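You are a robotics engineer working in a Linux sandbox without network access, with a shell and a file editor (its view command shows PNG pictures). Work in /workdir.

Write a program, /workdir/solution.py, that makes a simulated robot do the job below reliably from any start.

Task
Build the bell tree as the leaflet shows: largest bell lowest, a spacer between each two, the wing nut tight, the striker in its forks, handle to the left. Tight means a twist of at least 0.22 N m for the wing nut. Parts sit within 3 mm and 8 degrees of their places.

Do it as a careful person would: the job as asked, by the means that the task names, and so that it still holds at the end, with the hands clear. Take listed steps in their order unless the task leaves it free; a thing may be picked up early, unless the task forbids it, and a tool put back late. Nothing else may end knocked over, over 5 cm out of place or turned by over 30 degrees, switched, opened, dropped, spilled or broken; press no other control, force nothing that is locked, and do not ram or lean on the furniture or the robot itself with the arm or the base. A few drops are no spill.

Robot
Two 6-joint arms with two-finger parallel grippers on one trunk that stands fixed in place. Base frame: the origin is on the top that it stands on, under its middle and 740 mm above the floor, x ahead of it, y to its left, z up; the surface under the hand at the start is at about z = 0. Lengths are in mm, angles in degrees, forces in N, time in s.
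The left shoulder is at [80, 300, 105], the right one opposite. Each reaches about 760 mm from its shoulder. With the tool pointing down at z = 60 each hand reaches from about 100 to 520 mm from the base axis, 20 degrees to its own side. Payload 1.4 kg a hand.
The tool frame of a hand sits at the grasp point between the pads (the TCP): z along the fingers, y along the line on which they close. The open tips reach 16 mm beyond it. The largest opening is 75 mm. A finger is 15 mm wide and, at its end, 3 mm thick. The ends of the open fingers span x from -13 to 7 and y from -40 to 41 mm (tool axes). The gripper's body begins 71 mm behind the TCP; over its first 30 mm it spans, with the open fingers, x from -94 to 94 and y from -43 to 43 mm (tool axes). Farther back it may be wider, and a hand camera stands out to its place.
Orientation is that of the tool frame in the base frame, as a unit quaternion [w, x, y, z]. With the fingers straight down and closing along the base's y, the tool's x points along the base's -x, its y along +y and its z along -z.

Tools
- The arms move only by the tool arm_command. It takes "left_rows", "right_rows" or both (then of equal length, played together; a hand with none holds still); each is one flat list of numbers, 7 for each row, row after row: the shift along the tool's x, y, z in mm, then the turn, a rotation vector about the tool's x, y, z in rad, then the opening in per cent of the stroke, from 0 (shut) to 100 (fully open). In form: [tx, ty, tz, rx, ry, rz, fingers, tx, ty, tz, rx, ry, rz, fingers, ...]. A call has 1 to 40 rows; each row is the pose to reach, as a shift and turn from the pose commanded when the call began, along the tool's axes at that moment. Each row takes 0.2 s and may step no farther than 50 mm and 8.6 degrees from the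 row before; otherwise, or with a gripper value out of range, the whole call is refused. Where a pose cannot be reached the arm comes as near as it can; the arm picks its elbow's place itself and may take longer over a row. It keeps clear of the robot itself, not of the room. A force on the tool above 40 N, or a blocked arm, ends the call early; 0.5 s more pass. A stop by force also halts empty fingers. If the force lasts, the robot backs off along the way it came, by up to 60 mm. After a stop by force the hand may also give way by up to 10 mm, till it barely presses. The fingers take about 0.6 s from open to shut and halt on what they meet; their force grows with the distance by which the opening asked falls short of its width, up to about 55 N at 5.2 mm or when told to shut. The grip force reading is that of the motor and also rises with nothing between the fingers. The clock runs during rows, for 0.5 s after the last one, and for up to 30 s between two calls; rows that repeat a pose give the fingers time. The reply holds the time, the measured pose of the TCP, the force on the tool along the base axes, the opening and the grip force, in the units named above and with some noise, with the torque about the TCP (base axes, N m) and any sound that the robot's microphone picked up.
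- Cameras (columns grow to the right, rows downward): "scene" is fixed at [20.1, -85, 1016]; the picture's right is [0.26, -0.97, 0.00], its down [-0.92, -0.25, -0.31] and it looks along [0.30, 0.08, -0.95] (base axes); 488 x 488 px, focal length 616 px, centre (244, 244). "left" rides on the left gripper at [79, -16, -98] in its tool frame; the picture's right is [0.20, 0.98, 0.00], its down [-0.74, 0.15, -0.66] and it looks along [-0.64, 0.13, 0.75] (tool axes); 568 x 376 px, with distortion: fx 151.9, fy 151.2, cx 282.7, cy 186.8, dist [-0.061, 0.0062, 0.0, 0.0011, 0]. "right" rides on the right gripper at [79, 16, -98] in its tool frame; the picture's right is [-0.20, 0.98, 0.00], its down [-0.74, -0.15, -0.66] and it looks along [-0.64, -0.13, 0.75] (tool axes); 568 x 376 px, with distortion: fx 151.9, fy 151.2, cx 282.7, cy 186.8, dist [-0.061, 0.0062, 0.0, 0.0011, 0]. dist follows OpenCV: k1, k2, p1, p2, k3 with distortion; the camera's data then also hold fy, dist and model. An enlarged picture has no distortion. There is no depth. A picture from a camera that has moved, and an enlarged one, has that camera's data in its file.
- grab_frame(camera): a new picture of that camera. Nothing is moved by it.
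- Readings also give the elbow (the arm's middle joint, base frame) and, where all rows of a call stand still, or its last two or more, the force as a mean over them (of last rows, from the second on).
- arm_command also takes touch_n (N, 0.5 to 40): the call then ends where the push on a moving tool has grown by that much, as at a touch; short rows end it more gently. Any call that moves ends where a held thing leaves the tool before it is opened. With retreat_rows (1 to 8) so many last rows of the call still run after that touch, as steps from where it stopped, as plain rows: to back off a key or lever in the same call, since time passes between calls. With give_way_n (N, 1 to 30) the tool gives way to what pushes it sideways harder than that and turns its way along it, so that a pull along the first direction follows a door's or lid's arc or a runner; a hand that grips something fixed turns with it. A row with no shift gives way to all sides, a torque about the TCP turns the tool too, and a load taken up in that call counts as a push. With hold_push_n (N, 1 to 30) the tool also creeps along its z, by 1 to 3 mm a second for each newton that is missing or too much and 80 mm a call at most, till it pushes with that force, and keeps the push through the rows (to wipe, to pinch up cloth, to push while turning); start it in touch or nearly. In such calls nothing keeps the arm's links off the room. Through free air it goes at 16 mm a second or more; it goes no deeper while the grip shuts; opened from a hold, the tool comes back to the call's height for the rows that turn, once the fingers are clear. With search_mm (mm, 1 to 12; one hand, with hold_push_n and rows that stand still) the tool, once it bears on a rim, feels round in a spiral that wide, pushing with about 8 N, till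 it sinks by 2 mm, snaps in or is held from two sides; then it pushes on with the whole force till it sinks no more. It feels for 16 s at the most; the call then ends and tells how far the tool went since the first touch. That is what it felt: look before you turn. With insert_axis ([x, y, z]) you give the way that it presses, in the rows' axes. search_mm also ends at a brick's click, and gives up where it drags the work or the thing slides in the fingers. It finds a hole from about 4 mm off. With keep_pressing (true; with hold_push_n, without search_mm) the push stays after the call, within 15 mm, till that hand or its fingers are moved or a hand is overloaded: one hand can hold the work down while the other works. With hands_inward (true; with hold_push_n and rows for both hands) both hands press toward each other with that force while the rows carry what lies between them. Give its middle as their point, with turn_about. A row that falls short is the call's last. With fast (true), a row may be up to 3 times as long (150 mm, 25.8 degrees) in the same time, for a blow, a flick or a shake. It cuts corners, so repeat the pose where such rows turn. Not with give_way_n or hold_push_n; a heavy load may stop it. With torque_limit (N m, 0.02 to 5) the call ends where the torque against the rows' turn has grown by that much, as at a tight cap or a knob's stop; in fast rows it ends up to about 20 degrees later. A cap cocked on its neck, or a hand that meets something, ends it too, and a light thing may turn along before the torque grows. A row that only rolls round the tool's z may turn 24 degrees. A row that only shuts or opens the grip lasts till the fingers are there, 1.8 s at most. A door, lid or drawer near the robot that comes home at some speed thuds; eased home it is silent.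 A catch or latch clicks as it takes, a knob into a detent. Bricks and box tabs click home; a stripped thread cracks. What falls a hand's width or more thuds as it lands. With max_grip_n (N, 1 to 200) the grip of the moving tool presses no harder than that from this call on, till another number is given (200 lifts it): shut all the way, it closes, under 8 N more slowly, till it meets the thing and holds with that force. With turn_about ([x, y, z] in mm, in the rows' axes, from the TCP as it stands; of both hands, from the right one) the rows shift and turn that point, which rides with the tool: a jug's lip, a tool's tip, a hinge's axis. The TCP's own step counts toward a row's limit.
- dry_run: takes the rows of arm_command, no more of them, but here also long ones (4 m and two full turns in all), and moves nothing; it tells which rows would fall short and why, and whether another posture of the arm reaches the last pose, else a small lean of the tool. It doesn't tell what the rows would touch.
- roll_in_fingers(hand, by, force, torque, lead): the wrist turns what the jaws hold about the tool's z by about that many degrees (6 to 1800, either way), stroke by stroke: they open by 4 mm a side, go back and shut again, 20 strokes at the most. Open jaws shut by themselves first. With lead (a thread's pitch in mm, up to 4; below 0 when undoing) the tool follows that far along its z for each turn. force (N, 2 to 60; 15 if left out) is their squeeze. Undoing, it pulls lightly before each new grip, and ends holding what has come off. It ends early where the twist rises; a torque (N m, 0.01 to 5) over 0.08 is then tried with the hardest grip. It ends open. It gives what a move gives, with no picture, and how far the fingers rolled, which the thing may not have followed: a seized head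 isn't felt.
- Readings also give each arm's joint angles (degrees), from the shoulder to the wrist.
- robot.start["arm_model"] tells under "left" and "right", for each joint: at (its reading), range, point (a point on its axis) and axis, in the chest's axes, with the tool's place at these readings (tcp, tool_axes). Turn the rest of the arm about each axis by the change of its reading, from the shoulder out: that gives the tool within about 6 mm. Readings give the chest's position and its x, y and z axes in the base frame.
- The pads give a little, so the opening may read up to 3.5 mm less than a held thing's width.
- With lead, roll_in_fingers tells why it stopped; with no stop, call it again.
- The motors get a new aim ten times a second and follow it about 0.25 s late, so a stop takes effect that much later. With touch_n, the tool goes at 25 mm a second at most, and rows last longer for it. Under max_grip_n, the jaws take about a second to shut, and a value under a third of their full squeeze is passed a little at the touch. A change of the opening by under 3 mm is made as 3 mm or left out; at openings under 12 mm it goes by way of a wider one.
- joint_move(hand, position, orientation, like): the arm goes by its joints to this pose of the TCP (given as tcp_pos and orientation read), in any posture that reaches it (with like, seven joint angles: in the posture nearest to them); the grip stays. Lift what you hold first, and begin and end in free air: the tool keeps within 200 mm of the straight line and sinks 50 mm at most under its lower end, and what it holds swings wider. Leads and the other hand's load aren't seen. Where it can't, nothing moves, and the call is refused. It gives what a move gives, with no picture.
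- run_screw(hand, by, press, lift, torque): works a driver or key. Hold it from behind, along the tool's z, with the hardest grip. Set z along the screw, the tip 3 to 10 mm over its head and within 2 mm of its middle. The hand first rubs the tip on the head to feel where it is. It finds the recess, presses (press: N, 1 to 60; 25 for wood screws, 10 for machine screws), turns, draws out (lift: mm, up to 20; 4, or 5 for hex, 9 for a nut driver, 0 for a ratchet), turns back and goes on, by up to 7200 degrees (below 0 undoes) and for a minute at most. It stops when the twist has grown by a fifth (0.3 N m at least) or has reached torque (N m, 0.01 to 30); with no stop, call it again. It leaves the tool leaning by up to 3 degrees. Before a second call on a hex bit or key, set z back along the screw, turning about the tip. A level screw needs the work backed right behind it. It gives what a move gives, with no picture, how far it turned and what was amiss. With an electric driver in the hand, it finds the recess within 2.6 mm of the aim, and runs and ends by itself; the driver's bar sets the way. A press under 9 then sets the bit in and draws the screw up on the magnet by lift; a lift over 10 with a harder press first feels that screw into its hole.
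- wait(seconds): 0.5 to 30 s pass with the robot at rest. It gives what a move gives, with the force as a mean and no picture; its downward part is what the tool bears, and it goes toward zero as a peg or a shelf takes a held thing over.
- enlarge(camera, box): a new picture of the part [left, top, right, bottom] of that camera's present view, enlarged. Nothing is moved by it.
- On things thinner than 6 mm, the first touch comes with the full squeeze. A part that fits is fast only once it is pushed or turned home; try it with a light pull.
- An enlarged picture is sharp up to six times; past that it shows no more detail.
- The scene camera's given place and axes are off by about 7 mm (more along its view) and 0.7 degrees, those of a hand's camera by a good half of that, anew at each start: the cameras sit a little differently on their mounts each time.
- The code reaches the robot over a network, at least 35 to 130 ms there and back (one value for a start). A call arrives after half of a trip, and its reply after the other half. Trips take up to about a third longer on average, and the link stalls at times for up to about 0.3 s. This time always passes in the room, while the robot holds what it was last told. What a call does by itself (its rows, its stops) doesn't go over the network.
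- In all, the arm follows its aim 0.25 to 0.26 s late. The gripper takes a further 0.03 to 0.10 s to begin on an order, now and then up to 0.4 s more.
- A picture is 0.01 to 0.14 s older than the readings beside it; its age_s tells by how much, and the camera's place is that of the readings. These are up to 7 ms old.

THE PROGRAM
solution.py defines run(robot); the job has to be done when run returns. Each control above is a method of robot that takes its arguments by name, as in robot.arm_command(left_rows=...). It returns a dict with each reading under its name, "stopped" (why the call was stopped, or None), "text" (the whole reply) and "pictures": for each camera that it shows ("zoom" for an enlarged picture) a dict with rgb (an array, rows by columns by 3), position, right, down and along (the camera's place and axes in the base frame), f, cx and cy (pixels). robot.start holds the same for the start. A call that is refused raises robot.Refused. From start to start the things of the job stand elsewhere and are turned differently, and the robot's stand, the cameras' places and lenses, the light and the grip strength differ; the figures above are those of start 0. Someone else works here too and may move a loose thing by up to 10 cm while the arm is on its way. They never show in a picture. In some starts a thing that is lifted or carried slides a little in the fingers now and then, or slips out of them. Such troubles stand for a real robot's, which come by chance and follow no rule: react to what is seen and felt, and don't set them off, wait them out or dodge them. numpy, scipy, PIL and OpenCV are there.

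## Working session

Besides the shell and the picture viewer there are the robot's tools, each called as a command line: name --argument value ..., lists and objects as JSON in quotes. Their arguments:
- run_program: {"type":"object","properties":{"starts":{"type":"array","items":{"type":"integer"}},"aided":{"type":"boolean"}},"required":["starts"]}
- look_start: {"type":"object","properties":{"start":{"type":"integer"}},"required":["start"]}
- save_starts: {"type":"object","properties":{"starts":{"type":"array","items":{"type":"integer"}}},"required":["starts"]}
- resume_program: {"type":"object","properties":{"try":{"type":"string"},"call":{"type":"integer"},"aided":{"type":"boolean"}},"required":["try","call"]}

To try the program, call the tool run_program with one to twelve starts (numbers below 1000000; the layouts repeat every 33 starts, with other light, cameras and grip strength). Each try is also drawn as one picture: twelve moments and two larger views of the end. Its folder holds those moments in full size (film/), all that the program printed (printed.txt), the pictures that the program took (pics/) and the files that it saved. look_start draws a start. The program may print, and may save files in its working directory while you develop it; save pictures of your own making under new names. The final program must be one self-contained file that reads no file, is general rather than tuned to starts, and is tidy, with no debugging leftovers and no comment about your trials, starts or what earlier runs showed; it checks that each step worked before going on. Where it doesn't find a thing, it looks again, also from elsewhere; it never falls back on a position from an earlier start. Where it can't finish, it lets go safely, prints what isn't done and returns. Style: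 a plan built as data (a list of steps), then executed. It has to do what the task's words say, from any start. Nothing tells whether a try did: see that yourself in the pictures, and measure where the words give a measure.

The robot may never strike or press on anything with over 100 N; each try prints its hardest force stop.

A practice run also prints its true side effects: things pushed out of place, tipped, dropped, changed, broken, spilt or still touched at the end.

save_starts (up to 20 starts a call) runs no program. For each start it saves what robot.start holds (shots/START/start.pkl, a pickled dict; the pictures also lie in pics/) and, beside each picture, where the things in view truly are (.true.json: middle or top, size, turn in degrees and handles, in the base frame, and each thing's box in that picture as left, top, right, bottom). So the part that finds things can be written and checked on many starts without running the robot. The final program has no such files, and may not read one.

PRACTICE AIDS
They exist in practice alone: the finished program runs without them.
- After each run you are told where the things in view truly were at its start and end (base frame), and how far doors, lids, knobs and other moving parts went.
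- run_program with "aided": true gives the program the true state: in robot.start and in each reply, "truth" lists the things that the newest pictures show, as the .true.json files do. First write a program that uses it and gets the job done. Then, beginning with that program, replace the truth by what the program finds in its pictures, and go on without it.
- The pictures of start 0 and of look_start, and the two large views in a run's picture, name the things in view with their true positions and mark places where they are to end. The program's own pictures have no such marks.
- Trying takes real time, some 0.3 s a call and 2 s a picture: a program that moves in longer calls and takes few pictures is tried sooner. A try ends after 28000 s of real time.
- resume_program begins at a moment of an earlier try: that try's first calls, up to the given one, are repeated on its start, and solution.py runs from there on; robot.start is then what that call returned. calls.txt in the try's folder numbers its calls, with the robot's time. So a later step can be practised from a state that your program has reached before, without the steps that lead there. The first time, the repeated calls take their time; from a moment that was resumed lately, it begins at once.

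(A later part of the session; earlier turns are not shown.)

View /workdir/runs/002_start1/pics/000_scene.png

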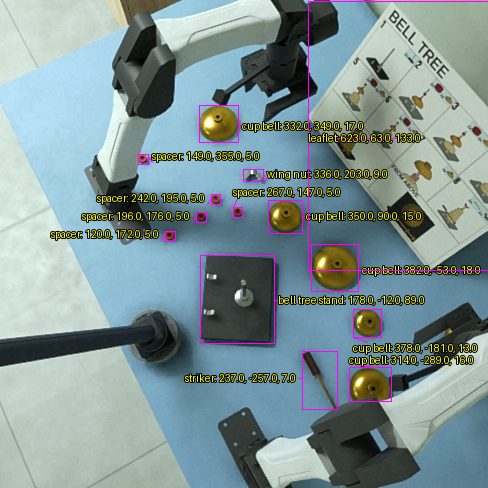

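```bash
cd /workdir; mkdir -p dev; cat > dev/survey.py <<'E'
import json,pickle,numpy as np,cv2
ims=[]
for i in range(33):
    s=pickle.load(open(f'shots/{i}/start.pkl','rb'))
    th={}
    for c in ['scene','left','right']:
        for t in json.load(open(f'shots/{i}/pics/000_{c}.true.json'))['things']:
            th[(t['name'],tuple(t['centre']))]=t
    p=s['pictures']['scene']
    print(i,'cam',p['position'],p['f'],p['rgb'].shape, s['pictures']['left']['f'], s['pictures']['left']['rgb'].shape, s['left_tcp_pos'],s['right_tcp_pos'])
    for n in ['bell tree stand','leaflet','striker','wing nut']:
        for k,t in th.items():
            if k[0]==n: print('   ',n,t['centre'],t['size'],t['yaw'],t['tilt'],t['foot_top_z'])
    print('    bells',sorted([(t['size'][0],t['centre'][:2]) for k,t in th.items() if k[0]=='cup bell']))
    print('    spacers',[t['centre'][:2] for k,t in th.items() if k[0]=='spacer'])
    o=[k for k in th if k[0] not in ['bell tree stand','leaflet','striker','wing nut','cup bell','spacer']]
    if o: print('    OTHER',o)
    im=cv2.resize(p['rgb'][:,:,::-1].copy(),(488,488)); cv2.putText(im,str(i),(5,25),0,0.9,(0,0,255),2); ims.append(im)
while len(ims)%12: ims.append(ims[0]*0)
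for k in range(3):
    cv2.imwrite(f'dev/sv{k}.png',np.vstack([np.hstack(ims[k*12+r*4:k*12+r*4+4]) for r in range(3)]))
E
python3 dev/survey.py
```

```text
0 cam [  20.1  -85.  1016. ] 616.4 (488, 488, 3) 151.9 (376, 568, 3) [398.0, 294.3, 113.8] [397.8, -294.9, 124.9]
    bell tree stand [368.0, 7.0, 89.0] [170.0, 137.0, 178.0] -159.0 0 [0.0, 178.0]
    leaflet [598.0, 23.0, 133.0] [420.0, 193.0, 265.0] -89.0 0 [0.0, 265.0]
    striker [160.0, -180.0, 7.0] [175.0, 15.0, 17.0] -106.0 30 [-4.0, 18.0]
    wing nut [186.0, 219.0, 9.0] [42.0, 17.0, 21.0] 178.0 90 [0.0, 17.0]
    bells [(56.0, [299.0, -172.0]), (64.0, [459.0, -291.0]), (72.0, [426.0, 174.0]), (80.0, [307.0, -288.0]), (88.0, [427.0, 324.0]), (96.0, [400.0, -170.0])]
    spacers [[152.0, 54.0], [251.0, 159.0], [323.0, 151.0], [288.0, 333.0], [110.0, 234.0]]
1 cam [ 112.4 -176.2 1055.7] 529.5 (488, 488, 3) 151.9 (376, 568, 3) [397.0, 294.2, 117.8] [398.0, -294.1, 125.1]
    bell tree stand [178.0, -12.0, 89.0] [170.0, 137.0, 178.0] -123.0 0 [0.0, 178.0]
    leaflet [623.0, 63.0, 133.0] [420.0, 193.0, 265.0] -85.0 0 [0.0, 265.0]
    striker [237.0, -257.0, 7.0] [175.0, 15.0, 17.0] -92.0 30 [-4.0, 18.0]
    wing nut [336.0, 203.0, 9.0] [42.0, 17.0, 21.0] -35.0 90 [0.0, 17.0]
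    bells [(56.0, [378.0, -181.0]), (64.0, [523.0, -296.0]), (72.0, [350.0, 90.0]), (80.0, [314.0, -289.0]), (88.0, [332.0, 349.0]), (96.0, [382.0, -53.0])]
    spacers [[267.0, 147.0], [242.0, 195.0], [196.0, 176.0], [120.0, 172.0], [149.0, 355.0]]
2 cam [-257.4 -353.4  725.2] 574.0 (488, 488, 3) 151.9 (376, 568, 3) [397.1, 294.3, 117.2] [399.1, -294.6, 124.9]
    bell tree stand [307.0, 116.0, 89.0] [170.0, 137.0, 178.0] 98.0 0 [0.0, 178.0]
    leaflet [594.0, 47.0, 133.0] [420.0, 193.0, 265.0] -96.0 0 [0.0, 265.0]
    striker [194.0, -107.0, 7.0] [175.0, 15.0, 17.0] -119.0 30 [-4.0, 18.0]
    wing nut [288.0, 271.0, 11.0] [42.0, 17.0, 21.0] -101.0 0 [0.0, 21.0]
    bells [(56.0, [294.0, -47.0]), (64.0, [413.0, -257.0]), (72.0, [411.0, 306.0]), (80.0, [312.0, -229.0]), (88.0, [396.0, 417.0]), (96.0, [398.0, -62.0])]
    spacers [[241.0, 257.0], [160.0, 265.0], [327.0, 258.0], [268.0, 332.0], [317.0, 438.0]]
3 cam [-564.3  304.3  937.7] 670.4 (488, 488, 3) 151.9 (376, 568, 3) [307.4, 294.8, 179.7] [397.7, -303.1, 127.9]
    bell tree stand [377.0, -280.0, 89.0] [170.0, 137.0, 178.0] -5.0 0 [0.0, 178.0]
    leaflet [505.0, 30.0, 133.0] [420.0, 193.0, 265.0] -54.0 0 [0.0, 265.0]
    striker [351.0, -541.0, 7.0] [175.0, 15.0, 17.0] -82.0 30 [-4.0, 18.0]
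    wing nut [237.0, -189.0, 11.0] [42.0, 17.0, 21.0] -17.0 0 [0.0, 21.0]
    bells [(56.0, [498.0, -394.0]), (64.0, [698.0, -395.0]), (72.0, [256.0, -78.0]), (80.0, [552.0, -472.0]), (88.0, [164.0, -4.0]), (96.0, [621.0, -293.0])]
    spacers [[225.0, -332.0], [130.0, -147.0], [107.0, -193.0]]
4 cam [ 176.1 -438.5 1400.2] 670.4 (488, 488, 3) 151.9 (376, 568, 3) [397.6, 293.8, 126.0] [397.7, -294.4, 126.9]
    bell tree stand [399.0, -263.0, 89.0] [170.0, 137.0, 178.0] 112.0 0 [0.0, 178.0]
    leaflet [636.0, 46.0, 133.0] [420.0, 193.0, 265.0] -35.0 0 [0.0, 265.0]
    striker [526.0, -441.0, 7.0] [175.0, 15.0, 17.0] -40.0 30 [-4.0, 18.0]
    wing nut [213.0, -162.0, 9.0] [42.0, 17.0, 21.0] 141.0 90 [0.0, 17.0]
    bells [(56.0, [550.0, -343.0]), (64.0, [743.0, -298.0]), (72.0, [340.0, -1.0]), (80.0, [621.0, -402.0]), (88.0, [254.0, 90.0]), (96.0, [587.0, -199.0])]
    spacers [[368.0, -93.0], [318.0, -129.0], [224.0, -1.0], [93.0, -134.0]]
5 cam [-519.1 -239.6 1098.3] 670.4 (488, 488, 3) 151.9 (376, 568, 3) [398.3, 294.8, 117.0] [397.8, -294.1, 124.8]
    bell tree stand [417.0, -190.0, 89.0] [170.0, 137.0, 178.0] 38.0 0 [0.0, 178.0]
    leaflet [674.0, 27.0, 133.0] [420.0, 193.0, 265.0] -37.0 0 [0.0, 265.0]
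    striker [571.0, -459.0, 7.0] [175.0, 15.0, 17.0] -52.0 30 [-4.0, 18.0]
    wing nut [326.0, -106.0, 11.0] [42.0, 17.0, 21.0] -37.0 0 [0.0, 21.0]
    bells [(56.0, [544.0, -296.0]), (64.0, [766.0, -311.0]), (72.0, [336.0, 0.0]), (80.0, [627.0, -400.0]), (88.0, [210.0, 68.0]), (96.0, [659.0, -252.0])]
    spacers [[233.0, -187.0], [265.0, -124.0], [265.0, -218.0], [281.0, -59.0], [65.0, -108.0]]
6 cam [-225.5  503.9  885.5] 615.8 (488, 488, 3) 151.9 (376, 568, 3) [397.5, 294.6, 117.9] [397.7, -294.2, 125.1]
    bell tree stand [286.0, -2.0, 89.0] [170.0, 137.0, 178.0] -17.0 0 [0.0, 178.0]
    leaflet [615.0, -48.0, 133.0] [420.0, 193.0, 265.0] -91.0 0 [0.0, 265.0]
    striker [133.0, -115.0, 7.0] [175.0, 15.0, 17.0] -92.0 30 [-4.0, 18.0]
    wing nut [327.0, 170.0, 11.0] [42.0, 17.0, 21.0] -97.0 0 [0.0, 21.0]
    bells [(56.0, [317.0, -152.0]), (64.0, [450.0, -329.0]), (72.0, [406.0, 147.0]), (80.0, [322.0, -288.0]), (88.0, [485.0, 315.0]), (96.0, [442.0, -178.0])]
    spacers [[190.0, 137.0], [185.0, 199.0], [113.0, 193.0], [254.0, 157.0], [316.0, 237.0]]
7 cam [-452.6  -17.5  658.4] 443.5 (488, 488, 3) 151.9 (376, 568, 3) [397.4, 293.9, 117.7] [398.1, -294.2, 125.4]
    bell tree stand [338.0, -158.0, 89.0] [170.0, 137.0, 178.0] -114.0 0 [0.0, 178.0]
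    leaflet [633.0, 52.0, 133.0] [420.0, 193.0, 265.0] -44.0 0 [0.0, 265.0]
    striker [458.0, -404.0, 7.0] [175.0, 15.0, 17.0] -46.0 30 [-4.0, 18.0]
    wing nut [134.0, -74.0, 11.0] [42.0, 17.0, 21.0] -20.0 0 [0.0, 21.0]
    bells [(56.0, [477.0, -263.0]), (64.0, [689.0, -291.0]), (72.0, [411.0, 52.0]), (80.0, [562.0, -343.0]), (88.0, [148.0, 134.0]), (96.0, [556.0, -193.0])]
    spacers [[225.0, -39.0], [118.0, -159.0]]
8 cam [-433.1  152.5 1143.8] 670.4 (488, 488, 3) 151.9 (376, 568, 3) [304.8, 294.1, 121.5] [397.7, -293.5, 124.9]
    bell tree stand [340.0, -129.0, 89.0] [170.0, 137.0, 178.0] -134.0 0 [0.0, 178.0]
    leaflet [589.0, 126.0, 133.0] [420.0, 193.0, 265.0] -45.0 0 [0.0, 265.0]
    striker [432.0, -364.0, 7.0] [175.0, 15.0, 17.0] -60.0 30 [-4.0, 18.0]
    wing nut [155.0, 30.0, 11.0] [42.0, 17.0, 21.0] -34.0 0 [0.0, 21.0]
    bells [(56.0, [473.0, -253.0]), (64.0, [681.0, -256.0]), (72.0, [318.0, 81.0]), (80.0, [573.0, -347.0]), (88.0, [237.0, 194.0]), (96.0, [548.0, -174.0])]
    spacers [[247.0, 25.0], [99.0, -53.0], [152.0, -68.0], [66.0, 29.0]]
9 cam [  79.6   38.6 1062. ] 542.0 (488, 488, 3) 151.9 (376, 568, 3) [398.5, 294.4, 130.1] [397.6, -294.5, 125.6]
    bell tree stand [336.0, 4.0, 89.0] [170.0, 137.0, 178.0] -12.0 0 [0.0, 178.0]
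    leaflet [623.0, 51.0, 133.0] [420.0, 193.0, 265.0] -96.0 0 [0.0, 265.0]
    striker [173.0, -99.0, 7.0] [175.0, 15.0, 17.0] -75.0 30 [-4.0, 18.0]
    wing nut [308.0, 162.0, 11.0] [42.0, 17.0, 21.0] -85.0 0 [0.0, 21.0]
    bells [(56.0, [296.0, -198.0]), (64.0, [480.0, -303.0]), (72.0, [426.0, 188.0]), (80.0, [306.0, -299.0]), (88.0, [435.0, 331.0]), (96.0, [404.0, -166.0])]
    spacers [[193.0, 156.0], [193.0, 110.0], [211.0, 237.0], [125.0, 208.0], [310.0, 371.0]]
10 cam [-521.   355.9  925. ] 670.4 (488, 488, 3) 151.9 (376, 568, 3) [305.5, 294.8, 128.3] [397.5, -294.9, 124.5]
    bell tree stand [313.0, -189.0, 89.0] [170.0, 137.0, 178.0] 148.0 0 [0.0, 178.0]
    leaflet [548.0, 136.0, 133.0] [420.0, 193.0, 265.0] -54.0 0 [0.0, 265.0]
    striker [418.0, -380.0, 7.0] [175.0, 15.0, 17.0] -33.0 30 [-4.0, 18.0]
    wing nut [211.0, 28.0, 11.0] [42.0, 17.0, 21.0] -11.0 0 [0.0, 21.0]
    bells [(56.0, [483.0, -278.0]), (64.0, [650.0, -253.0]), (72.0, [301.0, 55.0]), (80.0, [574.0, -334.0]), (88.0, [202.0, 148.0]), (96.0, [553.0, -164.0])]
    spacers [[220.0, -82.0], [253.0, 0.0], [70.0, -131.0], [153.0, -33.0]]
11 cam [-159.3  472.9  876.2] 510.7 (488, 488, 3) 151.9 (376, 568, 3) [398.4, 293.8, 118.7] [398.0, -294.5, 125.3]
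    bell tree stand [232.0, 1.0, 89.0] [170.0, 137.0, 178.0] -105.0 0 [0.0, 178.0]
    leaflet [637.0, -44.0, 133.0] [420.0, 193.0, 265.0] -85.0 0 [0.0, 265.0]
    striker [150.0, -216.0, 7.0] [175.0, 15.0, 17.0] -80.0 30 [-4.0, 18.0]
    wing nut [282.0, 156.0, 11.0] [42.0, 17.0, 21.0] -107.0 0 [0.0, 21.0]
    bells [(56.0, [324.0, -155.0]), (64.0, [463.0, -265.0]), (72.0, [441.0, 132.0]), (80.0, [312.0, -303.0]), (88.0, [489.0, 310.0]), (96.0, [428.0, -136.0])]
    spacers [[347.0, 1.0], [344.0, 144.0], [211.0, 211.0], [268.0, 223.0], [322.0, 230.0]]
12 cam [-130.6  445.1  784.2] 529.4 (488, 488, 3) 151.9 (376, 568, 3) [397.4, 293.8, 117.7] [397.9, -294.1, 125.5]
    bell tree stand [245.0, -59.0, 89.0] [170.0, 137.0, 178.0] -67.0 0 [0.0, 178.0]
    leaflet [633.0, -42.0, 133.0] [420.0, 193.0, 265.0] -85.0 0 [0.0, 265.0]
    striker [220.0, -283.0, 7.0] [175.0, 15.0, 17.0] -84.0 30 [-4.0, 18.0]
    wing nut [324.0, 101.0, 11.0] [42.0, 17.0, 21.0] -95.0 0 [0.0, 21.0]
    bells [(56.0, [313.0, -220.0]), (64.0, [467.0, -363.0]), (72.0, [445.0, 136.0]), (80.0, [306.0, -339.0]), (88.0, [342.0, 277.0]), (96.0, [429.0, -235.0])]
    spacers [[199.0, 90.0], [267.0, 128.0], [371.0, 61.0], [118.0, 116.0], [162.0, 318.0]]
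13 cam [ -24.  -385.3  859.6] 529.5 (488, 488, 3) 151.9 (376, 568, 3) [397.7, 294.5, 117.6] [397.6, -294.5, 125.2]
    bell tree stand [305.0, 23.0, 89.0] [170.0, 137.0, 178.0] -11.0 0 [0.0, 178.0]
    leaflet [613.0, 109.0, 133.0] [420.0, 193.0, 265.0] -88.0 0 [0.0, 265.0]
    striker [205.0, -186.0, 7.0] [175.0, 15.0, 17.0] -73.0 30 [-4.0, 18.0]
    wing nut [416.0, 168.0, 11.0] [42.0, 17.0, 21.0] -121.0 0 [0.0, 21.0]
    bells [(56.0, [301.0, -131.0]), (64.0, [415.0, -271.0]), (72.0, [316.0, 191.0]), (80.0, [306.0, -289.0]), (88.0, [334.0, 386.0]), (96.0, [436.0, -148.0])]
    spacers [[126.0, 117.0], [233.0, 180.0], [356.0, 273.0], [132.0, 277.0], [258.0, 311.0]]
14 cam [ -39.6 -336.1 1350.4] 652.7 (488, 488, 3) 151.9 (376, 568, 3) [397.5, 294.5, 113.9] [397.3, -293.7, 125.2]
    bell tree stand [392.0, -124.0, 89.0] [170.0, 137.0, 178.0] 23.0 0 [0.0, 178.0]
    leaflet [664.0, -12.0, 133.0] [420.0, 193.0, 265.0] -44.0 0 [0.0, 265.0]
    striker [329.0, -389.0, 7.0] [175.0, 15.0, 17.0] -8.0 30 [-4.0, 18.0]
    wing nut [247.0, -19.0, 11.0] [42.0, 17.0, 21.0] -52.0 0 [0.0, 21.0]
    bells [(56.0, [486.0, -264.0]), (64.0, [662.0, -318.0]), (72.0, [370.0, 95.0]), (80.0, [584.0, -367.0]), (88.0, [211.0, 131.0]), (96.0, [605.0, -189.0])]
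    spacers [[223.0, -196.0], [216.0, -47.0], [197.0, -117.0], [79.0, -56.0], [122.0, 96.0]]
15 cam [ 100.6 -441.2 1384.5] 670.4 (488, 488, 3) 151.9 (376, 568, 3) [398.5, 294.3, 116.4] [398.0, -294.9, 124.2]
    bell tree stand [349.0, -166.0, 89.0] [170.0, 137.0, 178.0] -62.0 0 [0.0, 178.0]
    leaflet [650.0, 39.0, 133.0] [420.0, 193.0, 265.0] -38.0 0 [0.0, 265.0]
    striker [380.0, -415.0, 7.0] [175.0, 15.0, 17.0] -63.0 30 [-4.0, 18.0]
    wing nut [249.0, -39.0, 11.0] [42.0, 17.0, 21.0] -51.0 0 [0.0, 21.0]
    bells [(56.0, [497.0, -283.0]), (64.0, [644.0, -290.0]), (72.0, [309.0, 20.0]), (80.0, [562.0, -343.0]), (88.0, [243.0, 157.0]), (96.0, [598.0, -185.0])]
    spacers [[176.0, -174.0], [172.0, 33.0], [73.0, -62.0], [87.0, -136.0], [124.0, 52.0]]
16 cam [  45.1  133.4 1084.4] 523.7 (488, 488, 3) 151.9 (376, 568, 3) [397.3, 293.4, 117.3] [397.2, -294.4, 125.0]
    bell tree stand [373.0, 12.0, 89.0] [170.0, 137.0, 178.0] -62.0 0 [0.0, 178.0]
    leaflet [625.0, -87.0, 133.0] [420.0, 193.0, 265.0] -92.0 0 [0.0, 265.0]
    striker [146.0, -112.0, 7.0] [175.0, 15.0, 17.0] -73.0 30 [-4.0, 18.0]
    wing nut [308.0, 265.0, 11.0] [42.0, 17.0, 21.0] -69.0 0 [0.0, 21.0]
    bells [(56.0, [336.0, -160.0]), (64.0, [430.0, -305.0]), (72.0, [408.0, 213.0]), (80.0, [304.0, -309.0]), (88.0, [472.0, 321.0]), (96.0, [440.0, -201.0])]
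    spacers [[153.0, 14.0], [236.0, 126.0], [183.0, 118.0], [119.0, 219.0], [152.0, 279.0]]
17 cam [  47.9    5.5 1050.2] 506.1 (488, 488, 3) 151.9 (376, 568, 3) [397.8, 294.4, 117.3] [397.9, -294.9, 124.7]
    bell tree stand [288.0, -15.0, 89.0] [170.0, 137.0, 178.0] 45.0 0 [0.0, 178.0]
    leaflet [581.0, 17.0, 133.0] [420.0, 193.0, 265.0] -92.0 0 [0.0, 265.0]
    striker [196.0, -257.0, 7.0] [175.0, 15.0, 17.0] -79.0 30 [-4.0, 18.0]
    wing nut [172.0, 176.0, 11.0] [42.0, 17.0, 21.0] -77.0 0 [0.0, 21.0]
    bells [(56.0, [305.0, -215.0]), (64.0, [414.0, -351.0]), (72.0, [390.0, 161.0]), (80.0, [305.0, -304.0]), (88.0, [348.0, 333.0]), (96.0, [400.0, -190.0])]
    spacers [[275.0, 186.0], [127.0, 111.0], [245.0, 127.0], [189.0, 321.0], [230.0, 331.0]]
18 cam [-269.9  249.3  700.9] 459.2 (488, 488, 3) 151.9 (376, 568, 3) [387.4, 220.2, 127.6] [398.7, -295.1, 125.2]
    bell tree stand [321.0, -141.0, 89.0] [170.0, 137.0, 178.0] -123.0 0 [0.0, 178.0]
    leaflet [621.0, 67.0, 133.0] [420.0, 193.0, 265.0] -51.0 0 [0.0, 265.0]
    striker [291.0, -370.0, 7.0] [175.0, 15.0, 17.0] -84.0 30 [-4.0, 18.0]
    wing nut [250.0, -9.0, 11.0] [42.0, 17.0, 21.0] -47.0 0 [0.0, 21.0]
    bells [(56.0, [490.0, -270.0]), (64.0, [641.0, -297.0]), (72.0, [307.0, 77.0]), (80.0, [562.0, -343.0]), (88.0, [164.0, 140.0]), (96.0, [579.0, -184.0])]
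    spacers [[186.0, -103.0], [116.0, -178.0], [126.0, -111.0], [103.0, -37.0], [121.0, 53.0]]
19 cam [  41.4  362.  1046.5] 479.8 (488, 488, 3) 151.9 (376, 568, 3) [397.0, 293.8, 117.5] [398.4, -294.3, 125.1]
    bell tree stand [324.0, 196.0, 89.0] [170.0, 137.0, 178.0] 138.0 0 [0.0, 178.0]
    leaflet [579.0, 274.0, 133.0] [420.0, 193.0, 265.0] -85.0 0 [0.0, 265.0]
    striker [151.0, -36.0, 7.0] [175.0, 15.0, 17.0] -84.0 30 [-4.0, 18.0]
    wing nut [304.0, 397.0, 11.0] [42.0, 17.0, 21.0] -113.0 0 [0.0, 21.0]
    bells [(56.0, [324.0, 23.0]), (64.0, [480.0, -128.0]), (72.0, [397.0, 371.0]), (80.0, [314.0, -85.0]), (88.0, [392.0, 536.0]), (96.0, [469.0, -8.0])]
    spacers [[130.0, 219.0], [150.0, 379.0], [375.0, 438.0], [160.0, 512.0], [307.0, 536.0]]
20 cam [-326.   846.4  923.7] 670.4 (488, 488, 3) 151.9 (376, 568, 3) [397.3, 294.8, 118.4] [398.4, -294.2, 125.4]
    bell tree stand [335.0, 109.0, 89.0] [170.0, 137.0, 178.0] 85.0 0 [0.0, 178.0]
    leaflet [612.0, 143.0, 133.0] [420.0, 193.0, 265.0] -95.0 0 [0.0, 265.0]
    striker [234.0, -128.0, 7.0] [175.0, 15.0, 17.0] -90.0 30 [-4.0, 18.0]
    wing nut [315.0, 317.0, 11.0] [42.0, 17.0, 21.0] -125.0 0 [0.0, 21.0]
    bells [(56.0, [165.0, -62.0]), (64.0, [481.0, -209.0]), (72.0, [411.0, 301.0]), (80.0, [305.0, -190.0]), (88.0, [383.0, 412.0]), (96.0, [399.0, -74.0])]
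    spacers [[288.0, 260.0], [291.0, 389.0], [143.0, 290.0], [108.0, 362.0]]
21 cam [-507.8 -160.2  699.9] 515.9 (488, 488, 3) 151.9 (376, 568, 3) [305.8, 295.1, 137.7] [397.8, -294.0, 125.2]
    bell tree stand [417.0, -154.0, 89.0] [170.0, 137.0, 178.0] -150.0 0 [0.0, 178.0]
    leaflet [554.0, 31.0, 133.0] [420.0, 193.0, 265.0] -48.0 0 [0.0, 265.0]
    striker [353.0, -427.0, 7.0] [175.0, 15.0, 17.0] -35.0 30 [-4.0, 18.0]
    wing nut [286.0, -76.0, 9.0] [42.0, 17.0, 21.0] 138.0 90 [0.0, 17.0]
    bells [(56.0, [517.0, -357.0]), (64.0, [665.0, -300.0]), (72.0, [318.0, 2.0]), (80.0, [578.0, -434.0]), (88.0, [157.0, 80.0]), (96.0, [563.0, -254.0])]
    spacers [[296.0, -247.0], [250.0, -137.0], [90.0, -178.0], [205.0, -75.0], [122.0, -32.0]]
22 cam [-264.6  448.9  868.7] 594.4 (488, 488, 3) 151.9 (376, 568, 3) [397.4, 293.5, 117.7] [397.5, -294.0, 124.3]
    bell tree stand [281.0, -41.0, 89.0] [170.0, 137.0, 178.0] -176.0 0 [0.0, 178.0]
    leaflet [560.0, -28.0, 133.0] [420.0, 193.0, 265.0] -87.0 0 [0.0, 265.0]
    striker [148.0, -171.0, 7.0] [175.0, 15.0, 17.0] -85.0 30 [-4.0, 18.0]
    wing nut [271.0, 283.0, 11.0] [42.0, 17.0, 21.0] -74.0 0 [0.0, 21.0]
    bells [(56.0, [244.0, -164.0]), (64.0, [411.0, -308.0]), (72.0, [332.0, 115.0]), (80.0, [255.0, -290.0]), (88.0, [377.0, 331.0]), (96.0, [350.0, -190.0])]
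    spacers [[184.0, 105.0], [227.0, 208.0], [132.0, 130.0], [58.0, 163.0]]
23 cam [ -38.4 -105.6 1071.3] 634.3 (488, 488, 3) 151.9 (376, 568, 3) [397.3, 294.3, 106.8] [398.1, -294.1, 124.1]
    bell tree stand [367.0, 20.0, 89.0] [170.0, 137.0, 178.0] -161.0 0 [0.0, 178.0]
    leaflet [627.0, 24.0, 133.0] [420.0, 193.0, 265.0] -84.0 0 [0.0, 265.0]
    striker [188.0, -99.0, 7.0] [175.0, 15.0, 17.0] -60.0 30 [-4.0, 18.0]
    wing nut [312.0, 150.0, 11.0] [42.0, 17.0, 21.0] -96.0 0 [0.0, 21.0]
    bells [(56.0, [304.0, -169.0]), (64.0, [483.0, -328.0]), (72.0, [410.0, 177.0]), (80.0, [311.0, -308.0]), (88.0, [438.0, 290.0]), (96.0, [420.0, -176.0])]
    spacers [[196.0, 129.0], [102.0, 96.0], [120.0, 143.0], [246.0, 227.0], [150.0, 302.0]]
24 cam [  66.3  -11.9 1093.6] 513.0 (488, 488, 3) 151.9 (376, 568, 3) [398.0, 294.4, 112.9] [397.5, -294.7, 125.3]
    bell tree stand [256.0, -52.0, 89.0] [170.0, 137.0, 178.0] -107.0 0 [0.0, 178.0]
    leaflet [624.0, 54.0, 133.0] [420.0, 193.0, 265.0] -96.0 0 [0.0, 265.0]
    striker [149.0, -271.0, 7.0] [175.0, 15.0, 17.0] -91.0 30 [-4.0, 18.0]
    wing nut [299.0, 158.0, 11.0] [42.0, 17.0, 21.0] -84.0 0 [0.0, 21.0]
    bells [(56.0, [298.0, -231.0]), (64.0, [431.0, -371.0]), (72.0, [369.0, 150.0]), (80.0, [309.0, -368.0]), (88.0, [385.0, 303.0]), (96.0, [397.0, -229.0])]
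    spacers [[297.0, 84.0], [230.0, 118.0], [123.0, 78.0], [256.0, 223.0], [284.0, 289.0]]
25 cam [-317.9  621.8 1152.4] 670.4 (488, 488, 3) 151.9 (376, 568, 3) [397.6, 295.0, 117.1] [398.3, -294.5, 124.8]
    bell tree stand [348.0, -11.0, 89.0] [170.0, 137.0, 178.0] -124.0 0 [0.0, 178.0]
    leaflet [631.0, 30.0, 133.0] [420.0, 193.0, 265.0] -90.0 0 [0.0, 265.0]
    striker [134.0, -168.0, 7.0] [175.0, 15.0, 17.0] -78.0 30 [-4.0, 18.0]
    wing nut [280.0, 256.0, 9.0] [42.0, 17.0, 21.0] 154.0 90 [0.0, 17.0]
    bells [(56.0, [311.0, -180.0]), (64.0, [425.0, -330.0]), (72.0, [382.0, 180.0]), (80.0, [304.0, -272.0]), (88.0, [385.0, 323.0]), (96.0, [418.0, -192.0])]
    spacers [[157.0, 48.0], [136.0, 164.0], [117.0, 115.0], [176.0, 325.0]]
26 cam [-380.6   -7.2  740.8] 436.6 (488, 488, 3) 151.9 (376, 568, 3) [397.5, 293.7, 117.5] [398.7, -293.5, 124.6]
    bell tree stand [410.0, -224.0, 89.0] [170.0, 137.0, 178.0] 38.0 0 [0.0, 178.0]
    leaflet [647.0, 44.0, 133.0] [420.0, 193.0, 265.0] -49.0 0 [0.0, 265.0]
    striker [456.0, -477.0, 7.0] [175.0, 15.0, 17.0] -66.0 30 [-4.0, 18.0]
    wing nut [241.0, -181.0, 11.0] [42.0, 17.0, 21.0] -27.0 0 [0.0, 21.0]
    bells [(56.0, [587.0, -304.0]), (64.0, [761.0, -294.0]), (72.0, [388.0, -42.0]), (80.0, [654.0, -431.0]), (88.0, [283.0, 69.0]), (96.0, [669.0, -231.0])]
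    spacers [[317.0, -117.0], [304.0, -167.0], [143.0, -179.0], [231.0, -42.0], [86.0, -151.0]]
27 cam [-406.7  330.1  446.6] 477.3 (488, 488, 3) 151.9 (376, 568, 3) [305.5, 294.3, 138.3] [398.7, -299.3, 127.8]
    bell tree stand [394.0, -294.0, 89.0] [170.0, 137.0, 178.0] -141.0 0 [0.0, 178.0]
    leaflet [545.0, 81.0, 133.0] [420.0, 193.0, 265.0] -48.0 0 [0.0, 265.0]
    striker [519.0, -459.0, 7.0] [175.0, 15.0, 17.0] -19.0 30 [-4.0, 18.0]
    wing nut [327.0, -111.0, 9.0] [42.0, 17.0, 21.0] -69.0 90 [0.0, 17.0]
    bells [(56.0, [578.0, -351.0]), (64.0, [712.0, -348.0]), (72.0, [421.0, -46.0]), (80.0, [663.0, -448.0]), (88.0, [250.0, 105.0]), (96.0, [647.0, -230.0])]
    spacers [[324.0, -180.0], [313.0, -55.0], [164.0, -203.0], [237.0, -74.0], [131.0, -65.0]]
28 cam [-160.2  619.5 1203.1] 670.4 (488, 488, 3) 151.9 (376, 568, 3) [398.2, 294.1, 115.7] [399.0, -294.1, 124.4]
    bell tree stand [142.0, -32.0, 89.0] [170.0, 137.0, 178.0] -97.0 0 [0.0, 178.0]
    leaflet [622.0, 60.0, 133.0] [420.0, 193.0, 265.0] -83.0 0 [0.0, 265.0]
    striker [174.0, -254.0, 7.0] [175.0, 15.0, 17.0] -89.0 30 [-4.0, 18.0]
    wing nut [283.0, 168.0, 11.0] [42.0, 17.0, 21.0] -63.0 0 [0.0, 21.0]
    bells [(56.0, [302.0, -220.0]), (64.0, [527.0, -246.0]), (72.0, [324.0, 80.0]), (80.0, [308.0, -306.0]), (88.0, [424.0, 310.0]), (96.0, [413.0, -105.0])]
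    spacers [[187.0, 147.0], [104.0, 131.0], [327.0, 290.0], [169.0, 352.0]]
29 cam [-318.6  280.4  670.3] 469.8 (488, 488, 3) 151.9 (376, 568, 3) [305.6, 294.5, 120.1] [397.8, -294.4, 124.6]
    bell tree stand [407.0, -62.0, 89.0] [170.0, 137.0, 178.0] -144.0 0 [0.0, 178.0]
    leaflet [562.0, 149.0, 133.0] [420.0, 193.0, 265.0] -49.0 0 [0.0, 265.0]
    striker [443.0, -404.0, 7.0] [175.0, 15.0, 17.0] -43.0 30 [-4.0, 18.0]
    wing nut [237.0, 30.0, 11.0] [42.0, 17.0, 21.0] -27.0 0 [0.0, 21.0]
    bells [(56.0, [345.0, -271.0]), (64.0, [679.0, -325.0]), (72.0, [354.0, 102.0]), (80.0, [585.0, -372.0]), (88.0, [197.0, 136.0]), (96.0, [576.0, -181.0])]
    spacers [[244.0, -75.0], [197.0, -179.0], [104.0, -87.0], [77.0, -8.0], [41.0, 85.0]]
30 cam [-201.8  387.  1321.7] 670.4 (488, 488, 3) 151.9 (376, 568, 3) [397.9, 293.6, 111.8] [395.7, -294.1, 129.2]
    bell tree stand [212.0, 82.0, 89.0] [170.0, 137.0, 178.0] -16.0 0 [0.0, 178.0]
    leaflet [608.0, 75.0, 133.0] [420.0, 193.0, 265.0] -92.0 0 [0.0, 265.0]
    striker [167.0, -111.0, 7.0] [175.0, 15.0, 17.0] -103.0 30 [-4.0, 18.0]
    wing nut [168.0, 317.0, 11.0] [42.0, 17.0, 21.0] -128.0 0 [0.0, 21.0]
    bells [(56.0, [294.0, -122.0]), (64.0, [462.0, -223.0]), (72.0, [382.0, 152.0]), (80.0, [397.0, -97.0]), (88.0, [333.0, 437.0]), (96.0, [393.0, 23.0])]
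    spacers [[281.0, 275.0], [216.0, 244.0], [158.0, 231.0], [283.0, 322.0], [113.0, 434.0]]
31 cam [-619.3  261.   880.7] 670.4 (488, 488, 3) 151.9 (376, 568, 3) [397.5, 294.0, 116.8] [176.9, -527.1, 127.1]
    bell tree stand [419.0, -249.0, 89.0] [170.0, 137.0, 178.0] -61.0 0 [0.0, 178.0]
    leaflet [706.0, 3.0, 133.0] [420.0, 193.0, 265.0] -51.0 0 [0.0, 265.0]
    striker [366.0, -425.0, 7.0] [175.0, 15.0, 17.0] -70.0 30 [-4.0, 18.0]
    wing nut [246.0, -202.0, 9.0] [42.0, 17.0, 21.0] 30.0 90 [0.0, 17.0]
    bells [(56.0, [555.0, -326.0]), (64.0, [778.0, -324.0]), (72.0, [370.0, -26.0]), (80.0, [647.0, -425.0]), (88.0, [285.0, 123.0]), (96.0, [666.0, -256.0])]
    spacers [[278.0, -306.0], [313.0, -128.0], [267.0, -40.0], [104.0, -140.0], [226.0, 46.0]]
32 cam [ -34.1 1112.8  462.4] 670.4 (488, 488, 3) 151.9 (376, 568, 3) [396.6, 294.2, 117.1] [397.7, -294.5, 124.5]
    bell tree stand [288.0, -116.0, 89.0] [170.0, 137.0, 178.0] -132.0 0 [0.0, 178.0]
    leaflet [592.0, -167.0, 133.0] [420.0, 193.0, 265.0] -97.0 0 [0.0, 265.0]
    striker [231.0, -373.0, 7.0] [175.0, 15.0, 17.0] -92.0 30 [-4.0, 18.0]
    wing nut [305.0, 52.0, 11.0] [42.0, 17.0, 21.0] -88.0 0 [0.0, 21.0]
    bells [(56.0, [294.0, -322.0]), (64.0, [434.0, -449.0]), (72.0, [380.0, 122.0]), (80.0, [317.0, -424.0]), (88.0, [332.0, 260.0]), (96.0, [400.0, -290.0])]
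    spacers [[220.0, 34.0], [298.0, 144.0], [203.0, 165.0], [155.0, 122.0], [172.0, 209.0]]
```

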